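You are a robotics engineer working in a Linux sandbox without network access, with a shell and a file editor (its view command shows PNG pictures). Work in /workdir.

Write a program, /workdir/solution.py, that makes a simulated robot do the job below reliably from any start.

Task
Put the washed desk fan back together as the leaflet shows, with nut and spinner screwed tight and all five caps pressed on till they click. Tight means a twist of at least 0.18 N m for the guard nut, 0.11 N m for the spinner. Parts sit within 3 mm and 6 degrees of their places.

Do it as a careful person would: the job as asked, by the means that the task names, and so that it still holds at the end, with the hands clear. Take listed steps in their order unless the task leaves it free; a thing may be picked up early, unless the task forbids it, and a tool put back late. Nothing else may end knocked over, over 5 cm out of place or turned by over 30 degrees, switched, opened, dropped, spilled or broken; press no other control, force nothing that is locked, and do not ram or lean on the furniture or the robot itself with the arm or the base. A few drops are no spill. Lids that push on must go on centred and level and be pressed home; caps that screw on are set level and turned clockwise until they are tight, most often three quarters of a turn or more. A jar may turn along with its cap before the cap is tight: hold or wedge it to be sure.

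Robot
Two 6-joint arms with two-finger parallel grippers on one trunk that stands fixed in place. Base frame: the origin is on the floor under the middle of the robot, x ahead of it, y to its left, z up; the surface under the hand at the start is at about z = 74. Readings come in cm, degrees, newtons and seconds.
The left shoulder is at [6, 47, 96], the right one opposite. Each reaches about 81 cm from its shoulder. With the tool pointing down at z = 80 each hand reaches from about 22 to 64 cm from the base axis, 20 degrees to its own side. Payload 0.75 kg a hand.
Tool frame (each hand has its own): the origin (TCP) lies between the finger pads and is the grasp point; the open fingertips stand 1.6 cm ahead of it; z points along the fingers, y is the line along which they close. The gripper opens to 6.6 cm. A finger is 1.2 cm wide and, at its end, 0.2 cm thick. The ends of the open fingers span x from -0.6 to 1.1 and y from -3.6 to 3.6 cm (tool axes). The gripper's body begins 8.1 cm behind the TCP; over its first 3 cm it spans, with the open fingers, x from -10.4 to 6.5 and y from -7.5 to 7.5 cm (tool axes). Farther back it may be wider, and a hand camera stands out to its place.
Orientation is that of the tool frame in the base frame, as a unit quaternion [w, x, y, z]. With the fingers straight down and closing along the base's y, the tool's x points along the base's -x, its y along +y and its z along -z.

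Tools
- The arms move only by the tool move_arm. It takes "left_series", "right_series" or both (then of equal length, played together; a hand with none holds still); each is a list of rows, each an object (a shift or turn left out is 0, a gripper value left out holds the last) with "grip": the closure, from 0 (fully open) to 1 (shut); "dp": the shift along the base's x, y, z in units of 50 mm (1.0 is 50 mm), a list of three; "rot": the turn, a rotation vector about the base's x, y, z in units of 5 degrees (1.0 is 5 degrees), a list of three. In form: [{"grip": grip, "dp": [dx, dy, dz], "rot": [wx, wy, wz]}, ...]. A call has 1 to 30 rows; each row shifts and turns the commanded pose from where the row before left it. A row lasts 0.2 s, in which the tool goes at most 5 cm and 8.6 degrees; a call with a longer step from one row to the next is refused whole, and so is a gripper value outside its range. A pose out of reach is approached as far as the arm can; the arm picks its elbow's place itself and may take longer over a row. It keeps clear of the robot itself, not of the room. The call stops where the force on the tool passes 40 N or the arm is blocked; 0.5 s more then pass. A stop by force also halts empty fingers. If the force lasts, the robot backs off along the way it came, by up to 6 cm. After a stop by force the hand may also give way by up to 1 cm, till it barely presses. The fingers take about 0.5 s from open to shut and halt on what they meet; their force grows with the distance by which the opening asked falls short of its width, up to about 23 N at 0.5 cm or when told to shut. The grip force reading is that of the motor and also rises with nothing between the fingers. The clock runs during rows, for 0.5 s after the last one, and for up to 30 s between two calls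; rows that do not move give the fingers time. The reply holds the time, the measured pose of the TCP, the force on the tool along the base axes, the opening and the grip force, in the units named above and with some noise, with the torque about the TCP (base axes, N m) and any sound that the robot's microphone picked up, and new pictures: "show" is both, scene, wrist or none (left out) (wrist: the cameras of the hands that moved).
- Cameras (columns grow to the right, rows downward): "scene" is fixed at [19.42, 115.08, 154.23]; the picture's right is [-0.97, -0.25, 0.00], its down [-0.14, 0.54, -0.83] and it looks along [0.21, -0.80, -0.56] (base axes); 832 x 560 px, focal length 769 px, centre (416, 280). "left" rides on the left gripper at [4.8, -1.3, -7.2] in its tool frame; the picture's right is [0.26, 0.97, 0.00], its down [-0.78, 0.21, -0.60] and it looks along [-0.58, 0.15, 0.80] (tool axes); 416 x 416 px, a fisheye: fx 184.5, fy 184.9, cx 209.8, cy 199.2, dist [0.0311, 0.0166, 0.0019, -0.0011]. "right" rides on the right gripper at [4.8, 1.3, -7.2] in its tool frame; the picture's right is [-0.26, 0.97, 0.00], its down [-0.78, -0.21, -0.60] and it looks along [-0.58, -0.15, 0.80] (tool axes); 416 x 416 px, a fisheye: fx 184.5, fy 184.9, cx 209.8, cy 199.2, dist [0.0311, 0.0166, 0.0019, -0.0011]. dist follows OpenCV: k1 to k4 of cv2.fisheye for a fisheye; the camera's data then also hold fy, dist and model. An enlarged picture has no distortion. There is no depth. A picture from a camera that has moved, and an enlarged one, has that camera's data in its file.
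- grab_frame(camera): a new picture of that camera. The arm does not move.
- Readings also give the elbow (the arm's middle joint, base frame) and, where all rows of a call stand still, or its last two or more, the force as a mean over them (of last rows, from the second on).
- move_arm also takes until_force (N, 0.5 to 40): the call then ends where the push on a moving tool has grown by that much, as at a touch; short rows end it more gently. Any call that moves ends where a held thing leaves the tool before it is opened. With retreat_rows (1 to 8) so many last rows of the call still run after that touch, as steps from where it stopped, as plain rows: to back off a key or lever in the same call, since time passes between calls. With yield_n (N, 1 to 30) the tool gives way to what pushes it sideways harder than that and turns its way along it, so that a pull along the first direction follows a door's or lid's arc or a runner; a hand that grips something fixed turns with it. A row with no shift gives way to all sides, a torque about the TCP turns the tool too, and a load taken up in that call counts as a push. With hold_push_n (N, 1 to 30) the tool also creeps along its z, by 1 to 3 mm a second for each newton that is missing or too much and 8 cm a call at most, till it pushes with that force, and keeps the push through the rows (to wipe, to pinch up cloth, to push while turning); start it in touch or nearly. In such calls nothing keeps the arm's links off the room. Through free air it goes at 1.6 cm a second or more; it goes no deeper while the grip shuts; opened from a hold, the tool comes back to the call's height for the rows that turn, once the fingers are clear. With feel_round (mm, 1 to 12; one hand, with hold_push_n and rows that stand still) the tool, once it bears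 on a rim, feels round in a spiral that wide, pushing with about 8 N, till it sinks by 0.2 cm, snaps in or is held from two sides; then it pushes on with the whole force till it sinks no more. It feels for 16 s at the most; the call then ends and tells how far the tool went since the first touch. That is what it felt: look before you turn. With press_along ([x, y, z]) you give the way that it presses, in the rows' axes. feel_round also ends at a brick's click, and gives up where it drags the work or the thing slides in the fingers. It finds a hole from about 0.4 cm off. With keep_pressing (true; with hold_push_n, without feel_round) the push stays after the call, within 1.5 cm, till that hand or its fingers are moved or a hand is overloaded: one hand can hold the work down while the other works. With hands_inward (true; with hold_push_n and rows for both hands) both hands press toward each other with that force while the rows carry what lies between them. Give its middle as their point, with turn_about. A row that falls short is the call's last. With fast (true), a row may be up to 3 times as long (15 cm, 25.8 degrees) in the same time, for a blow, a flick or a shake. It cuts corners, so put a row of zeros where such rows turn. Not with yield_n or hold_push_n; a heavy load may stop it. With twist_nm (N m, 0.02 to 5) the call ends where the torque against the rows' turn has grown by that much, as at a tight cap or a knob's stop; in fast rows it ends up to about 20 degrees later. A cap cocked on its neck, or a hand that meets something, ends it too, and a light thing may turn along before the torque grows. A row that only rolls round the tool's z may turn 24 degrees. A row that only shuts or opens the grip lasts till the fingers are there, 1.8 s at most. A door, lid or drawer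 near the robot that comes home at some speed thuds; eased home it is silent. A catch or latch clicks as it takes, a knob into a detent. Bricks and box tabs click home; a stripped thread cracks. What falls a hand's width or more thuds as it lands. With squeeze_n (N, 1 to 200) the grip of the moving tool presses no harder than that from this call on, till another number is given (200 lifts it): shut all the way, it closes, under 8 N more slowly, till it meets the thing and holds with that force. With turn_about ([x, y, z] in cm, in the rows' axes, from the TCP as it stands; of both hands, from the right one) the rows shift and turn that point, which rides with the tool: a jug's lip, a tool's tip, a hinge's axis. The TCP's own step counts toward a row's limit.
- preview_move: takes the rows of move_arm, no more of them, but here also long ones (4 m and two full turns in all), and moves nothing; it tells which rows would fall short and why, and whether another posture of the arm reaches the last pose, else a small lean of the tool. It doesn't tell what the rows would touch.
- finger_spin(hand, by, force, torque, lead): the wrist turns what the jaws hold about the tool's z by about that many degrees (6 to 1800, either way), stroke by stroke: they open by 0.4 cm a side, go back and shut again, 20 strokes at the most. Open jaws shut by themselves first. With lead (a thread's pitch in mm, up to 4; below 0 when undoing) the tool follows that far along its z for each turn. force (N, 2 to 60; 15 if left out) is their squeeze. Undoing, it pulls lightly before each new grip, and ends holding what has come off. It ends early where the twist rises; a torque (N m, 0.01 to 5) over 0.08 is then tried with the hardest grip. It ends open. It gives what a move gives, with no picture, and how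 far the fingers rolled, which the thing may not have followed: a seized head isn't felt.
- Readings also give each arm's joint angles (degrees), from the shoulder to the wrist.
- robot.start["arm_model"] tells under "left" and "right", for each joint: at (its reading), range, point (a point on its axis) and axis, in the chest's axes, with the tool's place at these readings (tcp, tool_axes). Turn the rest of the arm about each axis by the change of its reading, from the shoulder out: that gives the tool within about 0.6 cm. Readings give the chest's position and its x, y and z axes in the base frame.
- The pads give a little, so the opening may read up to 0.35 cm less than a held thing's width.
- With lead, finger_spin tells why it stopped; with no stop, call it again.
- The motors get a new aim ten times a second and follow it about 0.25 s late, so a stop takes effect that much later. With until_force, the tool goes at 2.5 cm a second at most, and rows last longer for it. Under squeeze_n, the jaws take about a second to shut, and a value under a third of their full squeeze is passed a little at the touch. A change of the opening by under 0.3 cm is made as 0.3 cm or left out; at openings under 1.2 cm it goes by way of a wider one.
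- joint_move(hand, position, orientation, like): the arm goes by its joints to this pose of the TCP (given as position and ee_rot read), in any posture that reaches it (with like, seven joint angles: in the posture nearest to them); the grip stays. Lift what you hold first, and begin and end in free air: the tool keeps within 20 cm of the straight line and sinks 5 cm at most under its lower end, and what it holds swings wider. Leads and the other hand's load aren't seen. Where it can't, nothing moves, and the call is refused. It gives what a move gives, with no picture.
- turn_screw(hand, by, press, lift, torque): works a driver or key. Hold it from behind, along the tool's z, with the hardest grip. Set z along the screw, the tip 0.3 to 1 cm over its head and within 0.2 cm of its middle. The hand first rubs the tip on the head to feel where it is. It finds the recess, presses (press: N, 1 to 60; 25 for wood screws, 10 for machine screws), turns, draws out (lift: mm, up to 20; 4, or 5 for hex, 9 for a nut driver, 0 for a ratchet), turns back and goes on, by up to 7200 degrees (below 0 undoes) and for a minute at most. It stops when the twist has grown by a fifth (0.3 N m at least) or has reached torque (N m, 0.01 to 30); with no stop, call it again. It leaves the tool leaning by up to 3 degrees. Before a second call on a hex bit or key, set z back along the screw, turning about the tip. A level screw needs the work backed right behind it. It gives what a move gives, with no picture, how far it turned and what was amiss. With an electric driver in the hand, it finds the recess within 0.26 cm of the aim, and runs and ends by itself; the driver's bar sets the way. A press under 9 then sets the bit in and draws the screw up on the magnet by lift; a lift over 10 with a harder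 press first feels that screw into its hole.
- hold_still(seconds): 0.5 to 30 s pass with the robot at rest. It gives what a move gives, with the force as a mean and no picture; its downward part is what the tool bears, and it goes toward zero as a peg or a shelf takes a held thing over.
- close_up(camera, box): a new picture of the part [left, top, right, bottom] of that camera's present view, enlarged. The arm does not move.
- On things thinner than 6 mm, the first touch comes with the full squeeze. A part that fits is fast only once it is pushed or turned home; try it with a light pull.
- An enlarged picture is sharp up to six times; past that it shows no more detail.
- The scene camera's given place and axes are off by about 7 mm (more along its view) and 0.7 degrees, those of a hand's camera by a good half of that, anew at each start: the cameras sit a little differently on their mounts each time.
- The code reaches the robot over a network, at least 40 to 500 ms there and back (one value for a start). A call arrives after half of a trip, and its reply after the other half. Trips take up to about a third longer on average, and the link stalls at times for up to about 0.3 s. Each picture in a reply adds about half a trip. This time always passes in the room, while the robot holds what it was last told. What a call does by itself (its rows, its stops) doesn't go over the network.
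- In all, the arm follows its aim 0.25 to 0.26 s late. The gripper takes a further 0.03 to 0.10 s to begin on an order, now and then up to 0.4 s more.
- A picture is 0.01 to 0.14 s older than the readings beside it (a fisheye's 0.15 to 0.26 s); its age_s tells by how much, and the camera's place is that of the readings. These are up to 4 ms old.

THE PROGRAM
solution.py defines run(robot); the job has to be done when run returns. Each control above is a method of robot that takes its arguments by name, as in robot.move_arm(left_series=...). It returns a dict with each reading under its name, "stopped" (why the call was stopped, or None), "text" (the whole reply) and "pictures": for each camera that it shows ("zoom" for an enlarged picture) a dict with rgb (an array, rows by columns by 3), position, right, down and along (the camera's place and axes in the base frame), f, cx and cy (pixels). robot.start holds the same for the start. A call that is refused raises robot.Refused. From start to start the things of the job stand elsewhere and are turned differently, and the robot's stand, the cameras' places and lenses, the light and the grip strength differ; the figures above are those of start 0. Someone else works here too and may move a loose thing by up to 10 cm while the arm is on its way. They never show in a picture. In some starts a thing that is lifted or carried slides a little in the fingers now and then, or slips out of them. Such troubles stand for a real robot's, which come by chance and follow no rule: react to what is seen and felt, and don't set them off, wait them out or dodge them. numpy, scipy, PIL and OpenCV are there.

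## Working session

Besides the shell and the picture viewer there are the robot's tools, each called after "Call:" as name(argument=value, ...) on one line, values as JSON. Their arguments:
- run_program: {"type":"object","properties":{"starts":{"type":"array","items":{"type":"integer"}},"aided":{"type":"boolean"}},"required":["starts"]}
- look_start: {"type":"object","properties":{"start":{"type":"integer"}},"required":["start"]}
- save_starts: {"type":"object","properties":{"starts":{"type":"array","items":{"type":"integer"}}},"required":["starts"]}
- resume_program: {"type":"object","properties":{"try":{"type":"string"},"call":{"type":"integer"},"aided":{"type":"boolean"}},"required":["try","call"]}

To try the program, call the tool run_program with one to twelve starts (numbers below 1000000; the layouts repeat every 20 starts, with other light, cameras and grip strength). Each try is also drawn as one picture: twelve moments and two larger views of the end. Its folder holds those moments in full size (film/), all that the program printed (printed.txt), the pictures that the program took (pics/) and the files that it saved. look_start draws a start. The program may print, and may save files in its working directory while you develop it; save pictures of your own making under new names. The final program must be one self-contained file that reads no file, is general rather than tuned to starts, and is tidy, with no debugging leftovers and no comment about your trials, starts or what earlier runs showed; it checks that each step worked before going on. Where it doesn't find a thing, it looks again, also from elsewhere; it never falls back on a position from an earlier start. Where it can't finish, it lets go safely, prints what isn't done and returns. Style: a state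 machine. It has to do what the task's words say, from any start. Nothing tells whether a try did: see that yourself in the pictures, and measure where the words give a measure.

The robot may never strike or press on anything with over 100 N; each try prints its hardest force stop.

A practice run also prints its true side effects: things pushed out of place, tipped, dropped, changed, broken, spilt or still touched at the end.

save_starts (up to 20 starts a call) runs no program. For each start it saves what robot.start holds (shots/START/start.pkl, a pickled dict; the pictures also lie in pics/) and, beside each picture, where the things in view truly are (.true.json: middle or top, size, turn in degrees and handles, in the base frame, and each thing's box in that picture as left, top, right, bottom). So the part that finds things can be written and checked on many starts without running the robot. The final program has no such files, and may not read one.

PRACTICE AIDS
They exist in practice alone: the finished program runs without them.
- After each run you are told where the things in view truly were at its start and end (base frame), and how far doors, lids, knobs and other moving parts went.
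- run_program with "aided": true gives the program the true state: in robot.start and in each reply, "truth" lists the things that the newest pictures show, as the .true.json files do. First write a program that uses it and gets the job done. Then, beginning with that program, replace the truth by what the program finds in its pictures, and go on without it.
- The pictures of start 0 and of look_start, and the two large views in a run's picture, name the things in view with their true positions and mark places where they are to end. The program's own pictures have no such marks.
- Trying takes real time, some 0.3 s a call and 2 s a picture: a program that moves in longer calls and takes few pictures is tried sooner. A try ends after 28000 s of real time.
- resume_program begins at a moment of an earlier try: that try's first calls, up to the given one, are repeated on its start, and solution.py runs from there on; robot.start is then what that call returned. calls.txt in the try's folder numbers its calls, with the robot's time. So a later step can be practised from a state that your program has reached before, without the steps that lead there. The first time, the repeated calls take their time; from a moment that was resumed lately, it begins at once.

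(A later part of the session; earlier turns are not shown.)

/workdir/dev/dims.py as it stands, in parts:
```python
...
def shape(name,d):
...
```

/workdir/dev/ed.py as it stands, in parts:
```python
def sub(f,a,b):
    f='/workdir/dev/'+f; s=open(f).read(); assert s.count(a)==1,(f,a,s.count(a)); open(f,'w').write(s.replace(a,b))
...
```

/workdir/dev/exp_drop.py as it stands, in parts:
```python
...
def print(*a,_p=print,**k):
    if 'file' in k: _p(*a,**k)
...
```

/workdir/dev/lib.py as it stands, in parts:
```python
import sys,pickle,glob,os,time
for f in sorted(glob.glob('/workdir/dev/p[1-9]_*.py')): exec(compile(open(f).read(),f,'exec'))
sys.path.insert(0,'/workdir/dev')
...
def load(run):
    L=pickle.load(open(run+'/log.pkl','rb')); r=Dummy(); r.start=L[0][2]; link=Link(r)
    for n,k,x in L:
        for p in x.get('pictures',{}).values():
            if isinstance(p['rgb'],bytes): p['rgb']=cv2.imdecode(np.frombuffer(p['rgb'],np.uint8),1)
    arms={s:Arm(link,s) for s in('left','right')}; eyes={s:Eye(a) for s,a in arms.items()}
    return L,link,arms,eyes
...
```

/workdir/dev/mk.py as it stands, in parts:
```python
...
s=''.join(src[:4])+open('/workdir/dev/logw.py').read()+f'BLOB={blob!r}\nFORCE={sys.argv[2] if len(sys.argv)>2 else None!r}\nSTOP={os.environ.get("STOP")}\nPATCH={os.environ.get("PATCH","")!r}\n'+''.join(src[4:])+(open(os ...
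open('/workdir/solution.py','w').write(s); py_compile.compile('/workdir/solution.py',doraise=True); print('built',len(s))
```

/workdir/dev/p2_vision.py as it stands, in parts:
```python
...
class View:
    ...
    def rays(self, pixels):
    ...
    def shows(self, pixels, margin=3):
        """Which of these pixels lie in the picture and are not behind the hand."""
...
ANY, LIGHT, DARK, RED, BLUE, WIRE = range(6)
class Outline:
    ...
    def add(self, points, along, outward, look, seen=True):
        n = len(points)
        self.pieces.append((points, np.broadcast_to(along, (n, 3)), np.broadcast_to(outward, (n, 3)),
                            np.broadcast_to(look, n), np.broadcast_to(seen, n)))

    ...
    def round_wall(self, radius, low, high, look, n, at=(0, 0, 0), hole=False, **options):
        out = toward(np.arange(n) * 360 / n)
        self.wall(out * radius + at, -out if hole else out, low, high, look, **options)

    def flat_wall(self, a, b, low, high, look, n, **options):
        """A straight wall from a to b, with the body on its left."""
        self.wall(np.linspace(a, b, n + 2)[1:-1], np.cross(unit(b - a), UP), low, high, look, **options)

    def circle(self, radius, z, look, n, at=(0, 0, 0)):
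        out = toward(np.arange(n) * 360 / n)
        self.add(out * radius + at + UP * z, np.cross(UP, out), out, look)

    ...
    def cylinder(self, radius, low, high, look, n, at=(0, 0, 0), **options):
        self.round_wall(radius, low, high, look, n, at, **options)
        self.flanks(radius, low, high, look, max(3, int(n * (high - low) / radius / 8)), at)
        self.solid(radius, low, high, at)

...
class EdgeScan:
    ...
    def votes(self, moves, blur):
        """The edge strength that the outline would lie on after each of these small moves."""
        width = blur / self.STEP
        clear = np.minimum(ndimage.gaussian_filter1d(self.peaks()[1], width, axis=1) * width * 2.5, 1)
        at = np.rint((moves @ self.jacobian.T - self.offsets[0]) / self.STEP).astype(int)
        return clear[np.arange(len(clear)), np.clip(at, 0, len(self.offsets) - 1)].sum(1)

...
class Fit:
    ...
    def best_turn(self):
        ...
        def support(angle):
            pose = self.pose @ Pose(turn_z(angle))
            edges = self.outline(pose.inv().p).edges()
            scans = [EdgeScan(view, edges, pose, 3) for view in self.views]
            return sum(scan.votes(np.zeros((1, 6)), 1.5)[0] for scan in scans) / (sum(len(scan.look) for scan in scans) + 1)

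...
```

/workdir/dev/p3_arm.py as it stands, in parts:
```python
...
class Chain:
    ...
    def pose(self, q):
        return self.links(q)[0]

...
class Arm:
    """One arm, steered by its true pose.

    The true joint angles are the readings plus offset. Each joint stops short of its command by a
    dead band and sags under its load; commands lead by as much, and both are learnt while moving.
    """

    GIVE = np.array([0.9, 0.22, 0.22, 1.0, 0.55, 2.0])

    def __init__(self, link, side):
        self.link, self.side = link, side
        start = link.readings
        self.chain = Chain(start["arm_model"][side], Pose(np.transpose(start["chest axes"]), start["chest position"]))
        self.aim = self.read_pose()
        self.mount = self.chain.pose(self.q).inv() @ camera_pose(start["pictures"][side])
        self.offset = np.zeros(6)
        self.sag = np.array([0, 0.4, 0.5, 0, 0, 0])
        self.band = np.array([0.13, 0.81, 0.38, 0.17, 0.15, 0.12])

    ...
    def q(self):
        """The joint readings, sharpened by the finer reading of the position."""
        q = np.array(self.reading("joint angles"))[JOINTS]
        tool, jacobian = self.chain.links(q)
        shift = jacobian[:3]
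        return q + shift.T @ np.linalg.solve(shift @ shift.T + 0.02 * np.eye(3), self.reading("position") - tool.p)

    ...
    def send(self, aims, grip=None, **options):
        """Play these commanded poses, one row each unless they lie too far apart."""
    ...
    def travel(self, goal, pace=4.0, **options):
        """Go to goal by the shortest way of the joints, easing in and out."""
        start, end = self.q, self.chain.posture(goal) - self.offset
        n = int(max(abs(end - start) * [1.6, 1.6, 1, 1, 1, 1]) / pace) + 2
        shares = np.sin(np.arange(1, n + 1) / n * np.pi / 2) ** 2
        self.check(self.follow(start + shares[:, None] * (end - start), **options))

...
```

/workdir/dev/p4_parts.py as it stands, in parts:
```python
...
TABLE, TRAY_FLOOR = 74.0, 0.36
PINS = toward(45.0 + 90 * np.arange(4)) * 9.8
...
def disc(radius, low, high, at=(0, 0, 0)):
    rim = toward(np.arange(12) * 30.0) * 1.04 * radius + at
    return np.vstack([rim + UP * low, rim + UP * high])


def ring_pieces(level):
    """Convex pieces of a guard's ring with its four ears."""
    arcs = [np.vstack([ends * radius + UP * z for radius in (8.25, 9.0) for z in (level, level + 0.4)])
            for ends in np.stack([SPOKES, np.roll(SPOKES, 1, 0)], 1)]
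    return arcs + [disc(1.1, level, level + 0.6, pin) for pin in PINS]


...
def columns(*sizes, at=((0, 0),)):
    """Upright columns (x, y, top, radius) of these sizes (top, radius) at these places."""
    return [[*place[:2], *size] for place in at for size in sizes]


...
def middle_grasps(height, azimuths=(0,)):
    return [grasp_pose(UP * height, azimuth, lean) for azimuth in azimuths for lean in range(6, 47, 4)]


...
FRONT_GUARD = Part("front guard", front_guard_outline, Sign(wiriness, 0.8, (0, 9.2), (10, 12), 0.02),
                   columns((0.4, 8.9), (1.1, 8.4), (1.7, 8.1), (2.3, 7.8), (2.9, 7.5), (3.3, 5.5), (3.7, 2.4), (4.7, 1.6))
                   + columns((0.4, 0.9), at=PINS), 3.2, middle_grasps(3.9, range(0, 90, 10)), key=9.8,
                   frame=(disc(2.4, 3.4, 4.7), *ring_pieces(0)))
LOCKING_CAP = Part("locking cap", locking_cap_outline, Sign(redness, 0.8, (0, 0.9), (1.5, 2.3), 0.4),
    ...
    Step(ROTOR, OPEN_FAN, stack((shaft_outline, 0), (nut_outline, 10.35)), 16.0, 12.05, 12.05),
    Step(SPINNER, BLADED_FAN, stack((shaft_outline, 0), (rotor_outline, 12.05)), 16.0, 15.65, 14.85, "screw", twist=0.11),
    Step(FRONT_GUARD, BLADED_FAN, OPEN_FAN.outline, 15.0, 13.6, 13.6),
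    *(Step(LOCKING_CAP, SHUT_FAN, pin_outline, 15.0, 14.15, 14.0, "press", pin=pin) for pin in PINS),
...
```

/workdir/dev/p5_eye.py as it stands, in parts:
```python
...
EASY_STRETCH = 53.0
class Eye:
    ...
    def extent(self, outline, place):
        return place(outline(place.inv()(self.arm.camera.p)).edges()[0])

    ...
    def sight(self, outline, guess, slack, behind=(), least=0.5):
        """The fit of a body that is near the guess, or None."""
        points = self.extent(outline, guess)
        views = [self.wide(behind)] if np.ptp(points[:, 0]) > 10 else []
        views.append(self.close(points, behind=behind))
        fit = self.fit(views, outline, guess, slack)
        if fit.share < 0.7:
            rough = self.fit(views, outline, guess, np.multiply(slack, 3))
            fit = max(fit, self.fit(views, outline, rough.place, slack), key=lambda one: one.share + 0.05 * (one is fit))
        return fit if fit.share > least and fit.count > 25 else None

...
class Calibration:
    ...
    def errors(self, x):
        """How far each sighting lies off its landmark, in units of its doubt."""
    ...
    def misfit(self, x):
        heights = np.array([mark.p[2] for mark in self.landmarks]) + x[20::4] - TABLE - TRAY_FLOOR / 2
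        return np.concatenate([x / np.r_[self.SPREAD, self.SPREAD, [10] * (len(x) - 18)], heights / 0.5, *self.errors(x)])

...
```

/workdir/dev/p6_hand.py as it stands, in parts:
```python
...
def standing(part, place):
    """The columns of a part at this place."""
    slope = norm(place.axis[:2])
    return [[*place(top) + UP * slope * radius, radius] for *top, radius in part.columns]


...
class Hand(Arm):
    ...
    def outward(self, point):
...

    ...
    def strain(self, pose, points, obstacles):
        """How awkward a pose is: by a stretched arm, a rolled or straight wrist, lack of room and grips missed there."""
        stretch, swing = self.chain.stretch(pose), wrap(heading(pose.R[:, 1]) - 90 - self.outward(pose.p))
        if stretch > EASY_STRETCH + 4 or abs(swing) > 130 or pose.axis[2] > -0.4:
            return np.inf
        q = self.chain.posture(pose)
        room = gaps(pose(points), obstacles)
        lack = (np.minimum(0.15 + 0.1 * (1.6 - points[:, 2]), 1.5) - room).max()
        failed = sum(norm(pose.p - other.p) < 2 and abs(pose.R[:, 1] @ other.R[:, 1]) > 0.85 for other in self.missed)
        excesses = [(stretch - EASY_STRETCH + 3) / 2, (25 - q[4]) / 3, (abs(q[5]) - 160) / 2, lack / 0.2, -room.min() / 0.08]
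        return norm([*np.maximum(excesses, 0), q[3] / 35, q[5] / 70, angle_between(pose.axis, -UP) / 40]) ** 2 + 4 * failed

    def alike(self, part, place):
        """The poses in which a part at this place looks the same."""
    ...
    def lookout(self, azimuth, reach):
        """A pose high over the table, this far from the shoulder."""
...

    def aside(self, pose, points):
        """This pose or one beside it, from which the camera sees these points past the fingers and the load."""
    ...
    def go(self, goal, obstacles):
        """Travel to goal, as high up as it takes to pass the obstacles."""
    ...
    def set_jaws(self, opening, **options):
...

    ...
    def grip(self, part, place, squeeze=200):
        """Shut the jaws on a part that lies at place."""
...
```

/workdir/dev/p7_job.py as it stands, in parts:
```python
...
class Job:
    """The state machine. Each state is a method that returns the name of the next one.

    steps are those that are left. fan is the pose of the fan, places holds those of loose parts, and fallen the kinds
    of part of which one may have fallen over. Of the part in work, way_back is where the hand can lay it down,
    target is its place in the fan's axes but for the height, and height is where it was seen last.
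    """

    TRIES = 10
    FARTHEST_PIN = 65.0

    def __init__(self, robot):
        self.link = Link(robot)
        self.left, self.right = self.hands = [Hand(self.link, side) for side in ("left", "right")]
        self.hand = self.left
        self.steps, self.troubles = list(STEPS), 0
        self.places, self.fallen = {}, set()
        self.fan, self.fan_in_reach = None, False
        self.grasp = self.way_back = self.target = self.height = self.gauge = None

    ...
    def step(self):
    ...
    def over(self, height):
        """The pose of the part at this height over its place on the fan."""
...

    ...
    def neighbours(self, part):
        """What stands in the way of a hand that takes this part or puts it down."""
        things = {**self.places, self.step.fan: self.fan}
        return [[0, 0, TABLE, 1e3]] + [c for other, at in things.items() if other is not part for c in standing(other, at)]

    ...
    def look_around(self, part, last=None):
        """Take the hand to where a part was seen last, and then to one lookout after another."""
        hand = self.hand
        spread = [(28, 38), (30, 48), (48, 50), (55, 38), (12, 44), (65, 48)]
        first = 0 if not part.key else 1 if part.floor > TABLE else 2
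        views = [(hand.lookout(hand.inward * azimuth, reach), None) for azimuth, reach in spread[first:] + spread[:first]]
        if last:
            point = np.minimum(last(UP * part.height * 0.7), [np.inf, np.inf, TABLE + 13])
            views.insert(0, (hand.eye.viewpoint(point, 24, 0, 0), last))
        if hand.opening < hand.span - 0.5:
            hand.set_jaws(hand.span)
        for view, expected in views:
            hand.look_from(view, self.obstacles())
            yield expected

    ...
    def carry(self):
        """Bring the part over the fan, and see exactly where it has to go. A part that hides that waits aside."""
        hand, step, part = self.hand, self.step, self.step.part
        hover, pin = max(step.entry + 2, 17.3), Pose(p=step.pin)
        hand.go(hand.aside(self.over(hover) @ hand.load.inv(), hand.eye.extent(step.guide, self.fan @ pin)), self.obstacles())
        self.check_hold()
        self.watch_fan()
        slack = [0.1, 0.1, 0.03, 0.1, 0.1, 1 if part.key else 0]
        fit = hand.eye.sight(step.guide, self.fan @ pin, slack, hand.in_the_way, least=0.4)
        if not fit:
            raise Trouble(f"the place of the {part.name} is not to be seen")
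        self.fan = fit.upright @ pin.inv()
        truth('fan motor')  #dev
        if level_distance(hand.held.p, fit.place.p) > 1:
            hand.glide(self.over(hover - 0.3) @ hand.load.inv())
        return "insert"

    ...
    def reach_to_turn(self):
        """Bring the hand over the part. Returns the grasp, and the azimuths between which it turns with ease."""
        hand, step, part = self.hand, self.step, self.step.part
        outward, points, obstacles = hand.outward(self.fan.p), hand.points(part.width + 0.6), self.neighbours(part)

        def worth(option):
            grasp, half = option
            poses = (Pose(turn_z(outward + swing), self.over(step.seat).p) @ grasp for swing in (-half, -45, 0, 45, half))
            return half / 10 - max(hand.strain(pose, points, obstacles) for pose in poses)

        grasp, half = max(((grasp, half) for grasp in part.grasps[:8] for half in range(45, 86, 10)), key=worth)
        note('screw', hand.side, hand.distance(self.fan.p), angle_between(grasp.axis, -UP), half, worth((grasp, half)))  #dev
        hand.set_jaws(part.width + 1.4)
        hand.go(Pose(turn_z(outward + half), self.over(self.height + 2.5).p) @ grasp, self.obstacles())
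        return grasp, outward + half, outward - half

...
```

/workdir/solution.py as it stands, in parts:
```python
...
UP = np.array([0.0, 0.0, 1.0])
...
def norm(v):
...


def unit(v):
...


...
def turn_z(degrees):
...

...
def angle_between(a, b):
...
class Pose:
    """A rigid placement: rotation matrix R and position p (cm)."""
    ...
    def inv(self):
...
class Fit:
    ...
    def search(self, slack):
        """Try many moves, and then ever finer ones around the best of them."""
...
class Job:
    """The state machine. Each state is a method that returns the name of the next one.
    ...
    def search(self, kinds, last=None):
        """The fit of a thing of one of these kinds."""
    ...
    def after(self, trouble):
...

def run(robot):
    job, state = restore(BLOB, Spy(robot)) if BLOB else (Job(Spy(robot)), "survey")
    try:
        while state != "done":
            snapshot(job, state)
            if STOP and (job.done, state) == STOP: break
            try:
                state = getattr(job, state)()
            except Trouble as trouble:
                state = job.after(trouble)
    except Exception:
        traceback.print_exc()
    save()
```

```bash
cd /workdir/dev; sed -n '20,$p' p1_geom.py; sed -n '1,/^class Plan/p' p2_vision.py; sed -n '/^class Outline/,/^class EdgeScan/p' p2_vision.py
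```

```text
def unit(v):
    return v / np.maximum(np.linalg.norm(v, axis=-1, keepdims=True), 1e-12)


def turn(rotvec):
    """Rotation matrix of a rotation vector in radians."""
    return cv2.Rodrigues(np.asarray(rotvec, float))[0]


def rotvec(matrix):
    return Rotation.from_matrix(matrix).as_rotvec()


def turn_z(degrees):
    return turn(UP * np.radians(degrees))


def turn_between(a, b):
    """The shortest rotation that takes the unit vector a to b."""
    axis = np.cross(a, b)
    return turn(unit(axis) * np.arctan2(norm(axis), a @ b))


def angle_between(a, b):
    return float(np.degrees(np.arctan2(norm(np.cross(a, b)), a @ b)))


def heading(v):
    return float(np.degrees(np.arctan2(v[1], v[0])))


def toward(degrees):
    """Level unit vectors of the given headings."""
    a = np.radians(degrees)
    return np.stack([np.cos(a), np.sin(a), np.zeros_like(a)], -1)


def level_distance(a, b):
    return np.linalg.norm((a - b)[..., :2], axis=-1)


def wrap(degrees, period=360.0):
    return (degrees + period / 2) % period - period / 2


class Pose:
    """A rigid placement: rotation matrix R and position p (cm)."""

    def __init__(self, R=np.eye(3), p=(0, 0, 0)):
        self.R, self.p = np.array(R, float), np.array(p, float)

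    def __matmul__(self, other):
        return Pose(self.R @ other.R, self.R @ other.p + self.p)

    def __call__(self, points):
        return np.asarray(points) @ self.R.T + self.p

    def inv(self):
        return Pose(self.R.T, -self.R.T @ self.p)

    def shifted(self, by):
        return Pose(self.R, self.p + by)

    def turned(self, R, about):
        return Pose(R @ self.R, about + R @ (self.p - about))

    def levelled(self, about=(0, 0, 0)):
        """This pose, set upright about one of its own points."""
        return self.turned(turn_between(self.axis, UP), self(about))

    def squared_with(self, other):
        """This pose, turned by the quarter turns that bring it nearest to the other."""
        return self @ Pose(turn_z(90 * round(wrap(other.yaw - self.yaw) / 90)))

    @property
    def axis(self):
        return self.R[:, 2]

    @property
    def yaw(self):
        return heading(self.R[:, 0])

    @property
    def tilt(self):
        return angle_between(self.axis, UP)


# ---------------------------------------------------------------- pictures

def brightness(rgb):
    return np.log(rgb.mean(-1) + 12)


def redness(rgb):
    return (rgb[..., 0] - rgb[..., 1]) / (rgb.mean(-1) + 12)


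def blueness(rgb):
    return (rgb[..., 2] - (rgb[..., 0] + rgb[..., 1]) / 2) / (rgb.mean(-1) + 12)


def greenness(rgb):
    return (rgb[..., 1] - (0.65 * rgb[..., 0] + 0.35 * rgb[..., 2])) / (rgb.mean(-1) + 12)


def darkness(rgb):
    return -brightness(rgb)


def dullness(rgb):
    """High for what is dark and has no colour."""
    return 0.5 * darkness(rgb) - 3 * abs(greenness(rgb)) - abs(redness(rgb))


def wiriness(rgb):
    """High on thin light lines in a picture."""
    return cv2.morphologyEx(brightness(rgb), cv2.MORPH_TOPHAT, np.ones((5, 5), np.uint8))


class View:
    """One picture with its lens. Points are given in the camera's own axes."""

    def __init__(self, picture):
        self.rgb = np.asarray(picture["rgb"], np.float32)
        self.focal = np.array([picture["f"], picture.get("fy", picture["f"])])
        self.centre = np.array([picture["cx"], picture["cy"]]) - 0.5
        self.dist = picture.get("dist")
        self.hidden = np.zeros(self.rgb.shape[:2], np.uint8)

    def bend(self, theta):
        return theta * np.polyval([*self.dist[::-1], 1], theta ** 2)

    def project(self, points):
        xy, z = points[..., :2], points[..., 2:]
        if self.dist is None:
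            return self.centre + self.focal * xy / np.maximum(z, 0.05)
        r = np.maximum(np.linalg.norm(xy, axis=-1, keepdims=True), 1e-9)
        return self.centre + self.focal * xy / r * self.bend(np.minimum(np.arctan2(r, z), 1.7))

    def rays(self, pixels):
        xy = (pixels - self.centre) / self.focal
        r = np.maximum(np.linalg.norm(xy, axis=-1, keepdims=True), 1e-9)
        if self.dist is None:
            theta = np.arctan(r)
        else:
            table = np.linspace(0, 1.7, 800)
            theta = np.interp(r, self.bend(table), table)
        return np.concatenate([xy / r * np.sin(theta), np.cos(theta)], -1)

    def shows(self, pixels, margin=3):
        """Which of these pixels lie in the picture and are not behind the hand."""
        size = np.array(self.rgb.shape[1::-1])
        inside = ((pixels >= margin) & (pixels <= size - 1 - margin)).all(-1)
        if self.dist is not None:
            inside &= np.linalg.norm(pixels - self.centre, axis=-1) < 0.505 * size[0] - margin
        at = np.clip(np.rint(pixels), 0, size - 1).astype(int)
        return inside & (self.hidden[at[..., 1], at[..., 0]] == 0)

    def hide(self, points):
        """Mark the convex body with these corners as standing in the way."""
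        steps = np.linspace(0, 1, 5)[:, None, None, None]
        dense = (points[:, None] * steps + points[None] * (1 - steps)).reshape(-1, 3)
        pixels = np.clip(self.project(dense), -2e4, 2e4)
        cv2.fillConvexPoly(self.hidden, cv2.convexHull(np.rint(pixels).astype(np.int32)), 1)

    def sample(self, pixels):
        """Colours at a two-dimensional array of pixels."""
        return cv2.remap(self.rgb, pixels.astype(np.float32), None, cv2.INTER_LINEAR,
                         borderMode=cv2.BORDER_REPLICATE)


class Plan:
class Outline:
    """The edges of a body as seen from one eye point, in the body's axes.

    Each edge point has a direction along the edge, one that leads out of the body,
    and the look of the body against what lies beside it.
    """

    def __init__(self, eye):
        self.eye, self.pieces, self.solids = eye, [], []

    def add(self, points, along, outward, look, seen=True):
        n = len(points)
        self.pieces.append((points, np.broadcast_to(along, (n, 3)), np.broadcast_to(outward, (n, 3)),
                            np.broadcast_to(look, n), np.broadcast_to(seen, n)))

    def wall(self, points, outward, low, high, look, crease=ANY, seen=True):
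        """An upright wall between two level faces. An edge shows where the wall or its face is turned to the eye."""
        facing = (outward * unit(self.eye - points)).sum(-1) > 0
        along = np.cross(UP, outward)
        below, above = self.eye[2] < low, self.eye[2] > high
        self.add(points + UP * low, along, outward, np.where(facing & below, crease, look), (facing | below) & seen)
        self.add(points + UP * high, along, outward, np.where(facing, crease, look), (facing | above) & seen)

    def round_wall(self, radius, low, high, look, n, at=(0, 0, 0), hole=False, **options):
        out = toward(np.arange(n) * 360 / n)
        self.wall(out * radius + at, -out if hole else out, low, high, look, **options)

    def flat_wall(self, a, b, low, high, look, n, **options):
        """A straight wall from a to b, with the body on its left."""
        self.wall(np.linspace(a, b, n + 2)[1:-1], np.cross(unit(b - a), UP), low, high, look, **options)

    def circle(self, radius, z, look, n, at=(0, 0, 0)):
        out = toward(np.arange(n) * 360 / n)
        self.add(out * radius + at + UP * z, np.cross(UP, out), out, look)

    def flanks(self, radius, low, high, look, n, at=(0, 0, 0)):
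        """The two sides of an upright cylinder."""
        to_eye = self.eye - at
        reach = norm(to_eye[:2])
        half = np.degrees(np.arccos(min(radius / max(reach, 1e-6), 1.0)))
        for out in toward(heading(to_eye) + np.array([half, -half])):
            heights = np.linspace(low, high, n + 2)[1:-1, None]
            self.add(out * radius + at + UP * heights, UP, out, look, reach > radius + 0.3)

    def dome(self, radius, low, high, look, n):
        """The skyline of the top of a ball."""
        centre = UP * (high - radius)
        to_eye, nearness = unit(self.eye - centre), min(radius / norm(self.eye - centre), 1)
        ring = toward(np.arange(n) * 360 / n) @ turn_between(UP, to_eye).T
        out = ring * np.sqrt(1 - nearness ** 2) + to_eye * nearness
        self.add(centre + radius * out, np.cross(ring, to_eye), out, look, centre[2] + radius * out[:, 2] > low)

    def cylinder(self, radius, low, high, look, n, at=(0, 0, 0), **options):
        self.round_wall(radius, low, high, look, n, at, **options)
        self.flanks(radius, low, high, look, max(3, int(n * (high - low) / radius / 8)), at)
        self.solid(radius, low, high, at)

    def wire(self, a, b, n):
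        self.add(np.linspace(a, b, n + 2)[1:-1], unit(b - a), unit(np.cross(UP, b)), WIRE)

    def solid(self, radius, low, high, at=(0, 0, 0)):
        """An upright cylinder that hides the edges behind it."""
        self.solids.append((np.asarray(at, float), radius - 0.02, low + 0.02, high - 0.02))

    def include(self, outline, height):
        """Add another body that stands at this height."""
        lift = UP * height
        other = outline(self.eye - lift)
        self.pieces += [(points + lift, *rest) for points, *rest in other.pieces]
        self.solids += [(at + lift, *rest) for at, *rest in other.solids]

    def edges(self):
        points, along, outward, look, seen = (np.concatenate(x) for x in zip(*self.pieces))
        for at, *size in self.solids:
            seen = seen & ~behind_cylinder(points - at, self.eye - at, *size)
        return points, along, outward, look, seen


def behind_cylinder(points, eye, radius, low, high):
    """Which points an upright cylinder about the origin hides from the eye."""
    ray = eye - points
    rise = np.where(abs(ray[:, 2]) < 1e-6, 1e-6, ray[:, 2])
    first, last = np.clip(np.sort((np.array([[low], [high]]) - points[:, 2]) / rise, 0), 0, 1)
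    nearest = -(points[:, :2] * ray[:, :2]).sum(1) / ((ray[:, :2] ** 2).sum(1) + 1e-9)
    passing = points[:, :2] + np.clip(nearest, first, last)[:, None] * ray[:, :2]
    return (last > first) & (np.hypot(*passing.T) < radius)


# ---------------------------------------------------------------- fitting outlines to pictures

class EdgeScan:
```

```bash
cd /workdir/dev; cat > head.txt <<'E'
"""Puts the desk fan together: rear guard, guard nut, rotor, spinner, front guard, four locking caps, centre cap.

The hand cameras measure each part by fitting its outline to their pictures. The arms first calibrate themselves on the
parts and slide the motor to where both reach it. Then one part after the other is found, taken, measured in the fingers,
let down on its place, screwed tight or pressed till it clicks, and checked. The state machine is Job, at the end.
"""

E
cat > tail.txt <<'E'
def run(robot):
    job, state = Job(robot), "survey"
    while state != "done":
        try:
            state = getattr(job, state)()
        except Trouble as trouble:
            state = job.after(trouble)
E
cat > mkfinal.py <<'E'
#!/usr/bin/env python3
import glob,re,ast,py_compile,collections,sys
s=''.join(open(f).read() for f in sorted(glob.glob('/workdir/dev/p[1-9]_*.py')))
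s=s[:s.index('def run(robot)')]
out=[]
for l in s.split('\n'):
    if l.endswith('#dev'):
        m=re.match(r'(\s+(?:self|hand)\.\w+\(\)); truth\(',l)
        if m: out.append(m.group(1))
        elif '-v' in sys.argv: print('DROP',l.strip()[:110])
    else: out.append(l)
s=open('/workdir/dev/head.txt').read()+'\n'.join(out)+open('/workdir/dev/tail.txt').read()
open('/workdir/solution.py','w').write(s); py_compile.compile('/workdir/solution.py',doraise=True)
for i,l in enumerate(s.split('\n'),1):
    if len(l)>120: print('LONG',i,len(l),l.strip()[:60])
    if re.search(r'\b(note|truth|trace|snapshot|imwrite|open)\(',l) or l!=l.rstrip(): print('LEFT',i,l)
tree=ast.parse(s); used=collections.Counter()
for n in ast.walk(tree):
    if isinstance(n,ast.Name) and isinstance(n.ctx,ast.Load): used[n.id]+=1
    if isinstance(n,ast.Attribute) and isinstance(n.ctx,ast.Load): used[n.attr]+=1
    if isinstance(n,ast.Constant) and isinstance(n.value,str): used[n.value]+=1
for n in ast.walk(tree):
    names=[n.name] if isinstance(n,(ast.FunctionDef,ast.ClassDef)) else [a.asname or a.name for a in n.names] if isinstance(n,(ast.Import,ast.ImportFrom)) else [n.id] if isinstance(n,ast.Name) else [n.attr] if isinstance(n,ast.Attribute) else []
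    for x in names:
        if not used[x] and not x.startswith('_') and x!='run': print('UNUSED',x,n.lineno)
    if isinstance(n,ast.FunctionDef):
        loads={m.id for m in ast.walk(n) if isinstance(m,ast.Name) and isinstance(m.ctx,ast.Load)}
        for x in {m.id for m in ast.walk(n) if isinstance(m,ast.Name)}|{a.arg for a in n.args.args}:
            if x not in loads and x not in('_','self'): print('UNUSED LOCAL',n.name,x)
print('final',len(s.split('\n')),'lines')
E
chmod +x mkfinal.py; ./mkfinal.py -v; grep -n "options\|squeeze\|crease\|pace\|margin" ../solution.py
```

```text
DROP note('seat', fit.share, fit.pose.inv().p - self.seat.p)  #dev
DROP trace(self, views, outline, guess, best)  #dev
DROP note('calib', x[:9], x[9:18], 'res', np.linalg.norm(self.errors(x), axis=1).round(1))  #dev
DROP note('   plan', part.name, 'lean', angle_between(grasp.axis, -UP), 'strain', np.array(strains), 'stretch', np.
DROP best = max((self.nudged(pose, shift) for shift in shifts), key=worth); note('aside', best.p - pose.p, worth(be
DROP note('      settle', -miss, angle_between((self.tool @ body).axis, goal.axis))  #dev
DROP note('      lower', stir, -self.miss(goal, self.load), self.reading('force'))  #dev
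DROP note('   grip', part.name, self.opening, self.reading('finger_force'))  #dev
DROP note('      twist', place, twist, np.median(self.idle[place]), self.excess)  #dev
DROP done = property(lambda self: len(STEPS) - sum(step is not HAND_OVER for step in self.steps))  #dev
DROP note('confirm', fit.cover, fit.place.p, fit.place.tilt, bool(sure))  #dev
DROP truth('fan motor')  #dev
DROP truth('fan motor', 'rear guard', 'front guard')  #dev
DROP plan = Plan(hand.eye.view(self.link.readings['pictures'][hand.side]), hand.camera, TABLE)  #dev
DROP im = plan.rgb.astype(np.uint8); im[~free] //= 2; cv2.circle(im, (int(best[1]), int(best[0])), 29, (255, 0, 0))
DROP note('carry', hand.held.p, goal.p, hand.reading('force'), hand.opening); truth('fan motor')  #dev
DROP truth('fan motor')  #dev
DROP truth(part)  #dev
DROP truth('fan motor')  #dev
DROP truth(part, 'fan motor')  #dev
DROP note('screw', hand.side, hand.distance(self.fan.p), angle_between(grasp.axis, -UP), half, worth((grasp, half))
DROP note('stroke', _, self.height, self.hand.held.p - self.over(self.height).p); truth(step.part, 'fan motor')  #d
DROP if _ % 8 == 7: snapshot(self, 'screw')  #dev
DROP note('press', force, hand.tool.p - tips.p, hand.reading('force'), hand.opening); truth(step.part, 'fan motor')
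DROP if fit: note('check', step.part.name, fit.upright.p - self.over(step.seat).p, fit.place.tilt); truth(step.part
DROP note('Trouble', trouble); self.link.call('grab_frame', camera='scene'); truth('fan motor', self.step.part)  #d
LONG 4 121 parts and slide the motor to where both reach it. Then one p
LONG 456 124 return sum(scan.votes(np.zeros((1, 6)), 1.5)[0] for scan in 
LONG 1025 122 columns((0.4, 8.9), (1.1, 8.4), (1.7, 8.1), (2.3, 7.8), (2.9
LONG 1066 122 Step(SPINNER, BLADED_FAN, stack((shaft_outline, 0), (rotor_o
LONG 1158 121 fit = max(fit, self.fit(views, outline, rough.place, slack),
LONG 1247 122 return np.concatenate([x / np.r_[self.SPREAD, self.SPREAD, [
LONG 1324 121 """How awkward a pose is: by a stretched arm, a rolled or st
LONG 1332 125 excesses = [(stretch - EASY_STRETCH + 3) / 2, (25 - q[4]) / 
LONG 1333 123 return norm([*np.maximum(excesses, 0), q[3] / 35, q[5] / 70,
LONG 1552 123 return [[0, 0, TABLE, 1e3]] + [c for other, at in things.ite
LONG 1571 122 views = [(hand.lookout(hand.inward * azimuth, reach), None) 
LONG 1788 126 hand.go(hand.aside(self.over(hover) @ hand.load.inv(), hand.
LONG 1835 122 poses = (Pose(turn_z(outward + swing), self.over(step.seat).
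final 2003 lines
174:            table = np.linspace(0, 1.7, 800)
178:    def shows(self, pixels, margin=3):
181:        inside = ((pixels >= margin) & (pixels <= size - 1 - margin)).all(-1)
183:            inside &= np.linalg.norm(pixels - self.centre, axis=-1) < 0.505 * size[0] - margin
189:        steps = np.linspace(0, 1, 5)[:, None, None, None]
257:    def wall(self, points, outward, low, high, look, crease=ANY, seen=True):
262:        self.add(points + UP * low, along, outward, np.where(facing & below, crease, look), (facing | below) & seen)
263:        self.add(points + UP * high, along, outward, np.where(facing, crease, look), (facing | above) & seen)
265:    def round_wall(self, radius, low, high, look, n, at=(0, 0, 0), hole=False, **options):
267:        self.wall(out * radius + at, -out if hole else out, low, high, look, **options)
269:    def flat_wall(self, a, b, low, high, look, n, **options):
271:        self.wall(np.linspace(a, b, n + 2)[1:-1], np.cross(unit(b - a), UP), low, high, look, **options)
283:            heights = np.linspace(low, high, n + 2)[1:-1, None]
294:    def cylinder(self, radius, low, high, look, n, at=(0, 0, 0), **options):
295:        self.round_wall(radius, low, high, look, n, at, **options)
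300:        self.add(np.linspace(a, b, n + 2)[1:-1], unit(b - a), unit(np.cross(UP, b)), WIRE)
679:    def send(self, aims, grip=None, **options):
690:            reply = self.link.call("move_arm", **{f"{self.side}_series": rows[first:first + 30]}, **options)
699:    def follow(self, path, free=True, load=np.zeros(3), relax=True, **options):
707:        reply = self.send(aims, **options)
725:    def glide(self, goal, step=1.0, **options):
727:        self.check(self.follow(self.line(goal, step), **options))
729:    def travel(self, goal, pace=4.0, **options):
732:        n = int(max(abs(end - start) * [1.6, 1.6, 1, 1, 1, 1]) / pace) + 2
734:        self.check(self.follow(start + shares[:, None] * (end - start), **options))
795:            o.add(np.linspace(a, b, n + 2)[1:-1] * side, unit(np.subtract(b, a)) * side, outward * side, DARK)
1112:    def close(self, points, margin=0.12, behind=()):
1117:        middle, half = (flat.min(0) + flat.max(0)) / 2, max(np.ptp(flat, axis=0).max() * (0.5 + margin), 0.19)
1266:    steps = np.linspace(0, 0.5, 3)[:, None, None, None]
1348:        options = [(grasp, *zip(*(easiest(poses, grasp) for poses in turns))) for grasp in grasps or part.grasps]
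1349:        grasp, strains, turned = min(options, key=lambda option: sum(option[1]))
1391:            way = np.linspace(self.chain.posture(up), self.chain.posture(over), 14)
1445:            moves = [miss * [0.7, 0.7, share, 0.7] for share in np.linspace(0.2, 1, 5)]
1448:    def swing(self, place, grasp, azimuth, pace, **options):
1449:        """Swing the hand round an upright part to this azimuth, by pace degrees a row."""
1453:        for now in np.linspace(start, start + angle, int(abs(angle) / pace) + 2)[1:]:
1456:        self.check(self.follow(path, relax=False, **options))
1460:    def set_jaws(self, opening, **options):
1461:        self.check(self.send([self.aim] * 2, grip=float(np.clip(1 - opening / self.span, 0, 1)), **options))
1466:    def grip(self, part, place, squeeze=200):
1468:        self.set_jaws(0, squeeze_n=squeeze)
1683:                             for share in np.linspace(0.1, 0.9, 9)], 0)
1872:        stops = np.linspace(start, end, round((start - end) / 45) + 1)[1:]
```

```bash
cd /workdir/dev; python3 - <<'E'
import ast,collections,pickle,numpy as np
s=open('/workdir/solution.py').read(); t=ast.parse(s)
attr=collections.Counter(n.attr for n in ast.walk(t) if isinstance(n,ast.Attribute) and isinstance(n.ctx,ast.Load))
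strs={n.value for n in ast.walk(t) if isinstance(n,ast.Constant) and isinstance(n.value,str)}
for c in t.body:
    if isinstance(c,ast.ClassDef):
        for f in c.body:
            if isinstance(f,ast.FunctionDef) and not attr[f.name] and f.name not in strs and not f.name.startswith('__'): print('unused',c.name,f.name)
# default args never overridden
calls=collections.defaultdict(list)
for n in ast.walk(t):
    if isinstance(n,ast.Call): calls[getattr(n.func,'attr',getattr(n.func,'id',None))].append(n)
for f in ast.walk(t):
    if isinstance(f,ast.FunctionDef) and not f.name.startswith('__'):
        a=[x.arg for x in f.args.args if x.arg!='self']; nd=len(f.args.defaults)
        for i in range(len(a)-nd,len(a)):
            if not any(len(c.args)>i or any(k.arg==a[i] for k in c.keywords) for c in calls[f.name]): print('default only',f.name,a[i])
        if f.args.kwarg: print('kwargs',f.name,{k.arg for c in calls[f.name] for k in c.keywords}-set(a))
L=pickle.load(open('/workdir/runs/030_start106/log.pkl','rb'))
for i,(n,k,r) in enumerate(L):
    if n=='move_arm':
        key=[x for x in k if x.endswith('series')][0]; side=key.split('_')[0]
        if k[key][0].get('grip')==1 and i>600: print(i,k.get('squeeze_n'),L[i-1][2].get(side+'_opening'),r[side+'_opening'],round(r['time_s']-next(x[2]['time_s'] for x in L[i-1::-1] if 'time_s' in x[2]),2),r[side+'_finger_force'])
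E
```

```text
unused View rays
default only shows margin
default only wall crease
default only wall seen
kwargs round_wall {'seen', None}
kwargs flat_wall set()
default only circle at
kwargs cylinder set()
kwargs call {None, 'seconds', 'box', 'camera', 'like', 'hand', 'position', 'orientation'}
kwargs send {None}
kwargs follow {None}
kwargs glide {'load', 'free', 'relax'}
default only travel pace
kwargs travel set()
default only plan grasps
kwargs swing {'load', 'free'}
kwargs set_jaws {'squeeze_n'}
default only grip squeeze
640 200 3.15 1.58 1.2 30.6
671 None None 0.0 1.4 23.3
697 200 3.2 1.58 1.2 29.8
725 None None 0.0 1.4 23.5
749 200 3.2 1.58 1.2 30.3
777 None None 0.0 1.4 23.4
800 200 3.2 1.6 1.2 29.5
830 None None 0.0 1.3 22.9
855 200 5.71 4.1 1.7 29.9
882 None None 0.0 1.5 21.9
```

```bash
cd /workdir/dev; python3 - <<'E'
from ed import *
f='p2_vision.py'
s=open(f).read(); a=s.index('    def rays(self'); b=s.index('    def shows('); open(f,'w').write(s[:a]+s[b:])
sub(f,'''    def shows(self, pixels, margin=3):
        """Which of these pixels lie in the picture and are not behind the hand."""
        size = np.array(self.rgb.shape[1::-1])''','''    def shows(self, pixels):
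        """Which of these pixels lie in the picture and are not behind the hand."""
        size, margin = np.array(self.rgb.shape[1::-1]), 3''')
sub(f,'look, crease=ANY, seen=True):','look, seen=True):')
sub(f,'facing & below, crease, look','facing & below, ANY, look')
sub(f,'np.where(facing, crease, look)','np.where(facing, ANY, look)')
sub(f,'hole=False, **options):','hole=False, seen=True):')
sub(f,'-out if hole else out, low, high, look, **options)','-out if hole else out, low, high, look, seen)')
sub(f,'def flat_wall(self, a, b, low, high, look, n, **options):','def flat_wall(self, a, b, low, high, look, n):')
sub(f,'np.cross(unit(b - a), UP), low, high, look, **options)','np.cross(unit(b - a), UP), low, high, look)')
sub(f,'def circle(self, radius, z, look, n, at=(0, 0, 0)):','def circle(self, radius, z, look, n):')
sub(f,'self.add(out * radius + at + UP * z, np.cross','self.add(out * radius + UP * z, np.cross')
sub(f,'''def cylinder(self, radius, low, high, look, n, at=(0, 0, 0), **options):
        self.round_wall(radius, low, high, look, n, at, **options)''','''def cylinder(self, radius, low, high, look, n, at=(0, 0, 0)):
        self.round_wall(radius, low, high, look, n, at)''')
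sub(f,'''            return sum(scan.votes(np.zeros((1, 6)), 1.5)[0] for scan in scans) / (sum(len(scan.look) for scan in scans) + 1)''',
'''            votes = sum(scan.votes(np.zeros((1, 6)), 1.5)[0] for scan in scans)
            return votes / (sum(len(scan.look) for scan in scans) + 1)''')
f='p3_arm.py'
sub(f,'def send(self, aims, grip=None, **options):','def send(self, aims, grip=None):')
sub(f,'rows[first:first + 30]}, **options)','rows[first:first + 30]})')
sub(f,'relax=True, **options):','relax=True):')
sub(f,'self.send(aims, **options)','self.send(aims)')
sub(f,'def travel(self, goal, pace=4.0, **options):','def travel(self, goal):')
sub(f,'n = int(max(abs(end - start) * [1.6, 1.6, 1, 1, 1, 1]) / pace) + 2','n = int(max(abs(end - start) / self.PACE)) + 2')
sub(f,'(end - start), **options))','(end - start)))')
sub(f,'''    dead band and sags under its load; commands lead by as much, and both are learnt while moving.
    """

    GIVE = np.array([0.9, 0.22, 0.22, 1.0, 0.55, 2.0])
''','''    dead band and sags under its load; commands lead by as much, and both are learnt while moving.
    The joints yield by GIVE degrees to a newton metre, and travel by PACE degrees a row.
    """

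    GIVE = np.array([0.9, 0.22, 0.22, 1.0, 0.55, 2.0])
    PACE = np.array([2.5, 2.5, 4, 4, 4, 4])
''')
f='p4_parts.py'
sub(f,'''                   columns((0.4, 8.9), (1.1, 8.4), (1.7, 8.1), (2.3, 7.8), (2.9, 7.5), (3.3, 5.5), (3.7, 2.4), (4.7, 1.6))
                   + columns((0.4, 0.9), at=PINS), 3.2, middle_grasps(3.9, range(0, 90, 10)), key=9.8,
                   frame=(disc(2.4, 3.4, 4.7), *ring_pieces(0)))''','''                   columns((0.4, 8.9), (1.1, 8.4), (1.7, 8.1), (2.3, 7.8), (2.9, 7.5), (3.3, 5.5), (3.7, 2.4),
                           (4.7, 1.6)) + columns((0.4, 0.9), at=PINS),
                   3.2, middle_grasps(3.9, range(0, 90, 10)), key=9.8, frame=(disc(2.4, 3.4, 4.7), *ring_pieces(0)))''')
sub(f,'''(rotor_outline, 12.05)), 16.0, 15.65, 14.85, "screw", twist=0.11),''','''(rotor_outline, 12.05)), 16.0, 15.65, 14.85,
         "screw", twist=0.11),''')
f='p5_eye.py'
sub(f,'''            fit = max(fit, self.fit(views, outline, rough.place, slack), key=lambda one: one.share + 0.05 * (one is fit))''',
'''            other = self.fit(views, outline, rough.place, slack)
            if other.share > fit.share + 0.05:
                fit = other''')
sub(f,'''        return np.concatenate([x / np.r_[self.SPREAD, self.SPREAD, [10] * (len(x) - 18)], heights / 0.5, *self.errors(x)])''',
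'''        spreads = np.r_[self.SPREAD, self.SPREAD, [10] * (len(x) - 18)]
        return np.concatenate([x / spreads, heights / 0.5, *self.errors(x)])''')
f='p6_hand.py'
sub(f,'"""How awkward a pose is: by a stretched arm, a rolled or straight wrist, lack of room and grips missed there."""','"""How awkward a pose is: by a stretched arm, a rolled or straight wrist, lack of room and missed grips."""')
sub(f,'''        excesses = [(stretch - EASY_STRETCH + 3) / 2, (25 - q[4]) / 3, (abs(q[5]) - 160) / 2, lack / 0.2, -room.min() / 0.08]
        return norm([*np.maximum(excesses, 0), q[3] / 35, q[5] / 70, angle_between(pose.axis, -UP) / 40]) ** 2 + 4 * failed''',
'''        excesses = [(stretch - EASY_STRETCH + 3) / 2, (25 - q[4]) / 3, (abs(q[5]) - 160) / 2,
                    lack / 0.2, -room.min() / 0.08]
        bends = [q[3] / 35, q[5] / 70, angle_between(pose.axis, -UP) / 40]
        return norm([*np.maximum(excesses, 0), *bends]) ** 2 + 4 * failed''')
sub(f,'def set_jaws(self, opening, **options):','def set_jaws(self, opening):')
sub(f,'self.span, 0, 1)), **options))','self.span, 0, 1))))')
sub(f,'def grip(self, part, place, squeeze=200):','def grip(self, part, place):')
sub(f,'self.set_jaws(0, squeeze_n=squeeze)','self.set_jaws(0)')
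f='p7_job.py'
sub(f,'''        return [[0, 0, TABLE, 1e3]] + [c for other, at in things.items() if other is not part for c in standing(other, at)]''',
'''        things.pop(part, None)
        return [[0, 0, TABLE, 1e3]] + [column for other, place in things.items() for column in standing(other, place)]''')
sub(f,'''        spread = [(28, 38), (30, 48), (48, 50), (55, 38), (12, 44), (65, 48)]
        first = 0 if not part.key else 1 if part.floor > TABLE else 2
        views = [(hand.lookout(hand.inward * azimuth, reach), None) for azimuth, reach in spread[first:] + spread[:first]]
''','''        first = 0 if not part.key else 1 if part.floor > TABLE else 2
        lookouts = self.LOOKOUTS[first:] + self.LOOKOUTS[:first]
        views = [(hand.lookout(hand.inward * azimuth, reach), None) for azimuth, reach in lookouts]
''')
sub(f,'''    FARTHEST_PIN = 65.0
''','''    FARTHEST_PIN = 65.0
    LOOKOUTS = [(28, 38), (30, 48), (48, 50), (55, 38), (12, 44), (65, 48)]  # degrees inward and cm from a shoulder
''')
sub(f,'''        hand.go(hand.aside(self.over(hover) @ hand.load.inv(), hand.eye.extent(step.guide, self.fan @ pin)), self.obstacles())''',
'''        guide = hand.eye.extent(step.guide, self.fan @ pin)
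        hand.go(hand.aside(self.over(hover) @ hand.load.inv(), guide), self.obstacles())''')
sub(f,'''            grasp, half = option
            poses = (Pose(turn_z(outward + swing), self.over(step.seat).p) @ grasp for swing in (-half, -45, 0, 45, half))''',
'''            grasp, half = option
            poses = (Pose(turn_z(outward + swing), seat) @ grasp for swing in (-half, -45, 0, 45, half))''')
sub(f,'''        outward, points, obstacles = hand.outward(self.fan.p), hand.points(part.width + 0.6), self.neighbours(part)
''','''        outward, seat = hand.outward(self.fan.p), self.over(step.seat).p
        points, obstacles = hand.points(part.width + 0.6), self.neighbours(part)
''')
E
cat > head.txt <<'E'
"""Puts the desk fan together: rear guard, guard nut, rotor, spinner, front guard, four locking caps, centre cap.

The hand cameras measure each part by fitting its outline to their pictures. The arms first calibrate themselves on
the parts and slide the motor to where both reach it. Then one part after the other is found, taken, measured in the
fingers, let down on its place, screwed tight or pressed till it clicks, and checked. The state machine is Job.
"""

E
./mkfinal.py; grep -n "self.check(\|\.check(" ../solution.py | head -20
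```

```text
final 2006 lines
720:        self.check(self.follow(self.line(goal, step), **options))
727:        self.check(self.follow(start + shares[:, None] * (end - start)))
1436:            self.check(self.follow(self.fine_steps(body, [0.85 * miss], key)))
1445:        self.check(self.follow(self.fine_steps(self.load, moves, self.part.key), free=False, load=-push * UP))
1455:        self.check(self.follow(path, relax=False, **options))
1460:        self.check(self.send([self.aim] * 2, grip=float(np.clip(1 - opening / self.span, 0, 1))))
1897:            hand.check(hand.follow(hand.fine_steps(Pose(), [miss] * 3, 0), free=False, load=force * way, relax=False))
```

```bash
cd /workdir/dev; cp ../solution.py ../final_031.py.bak
```

```text
(no output)
```

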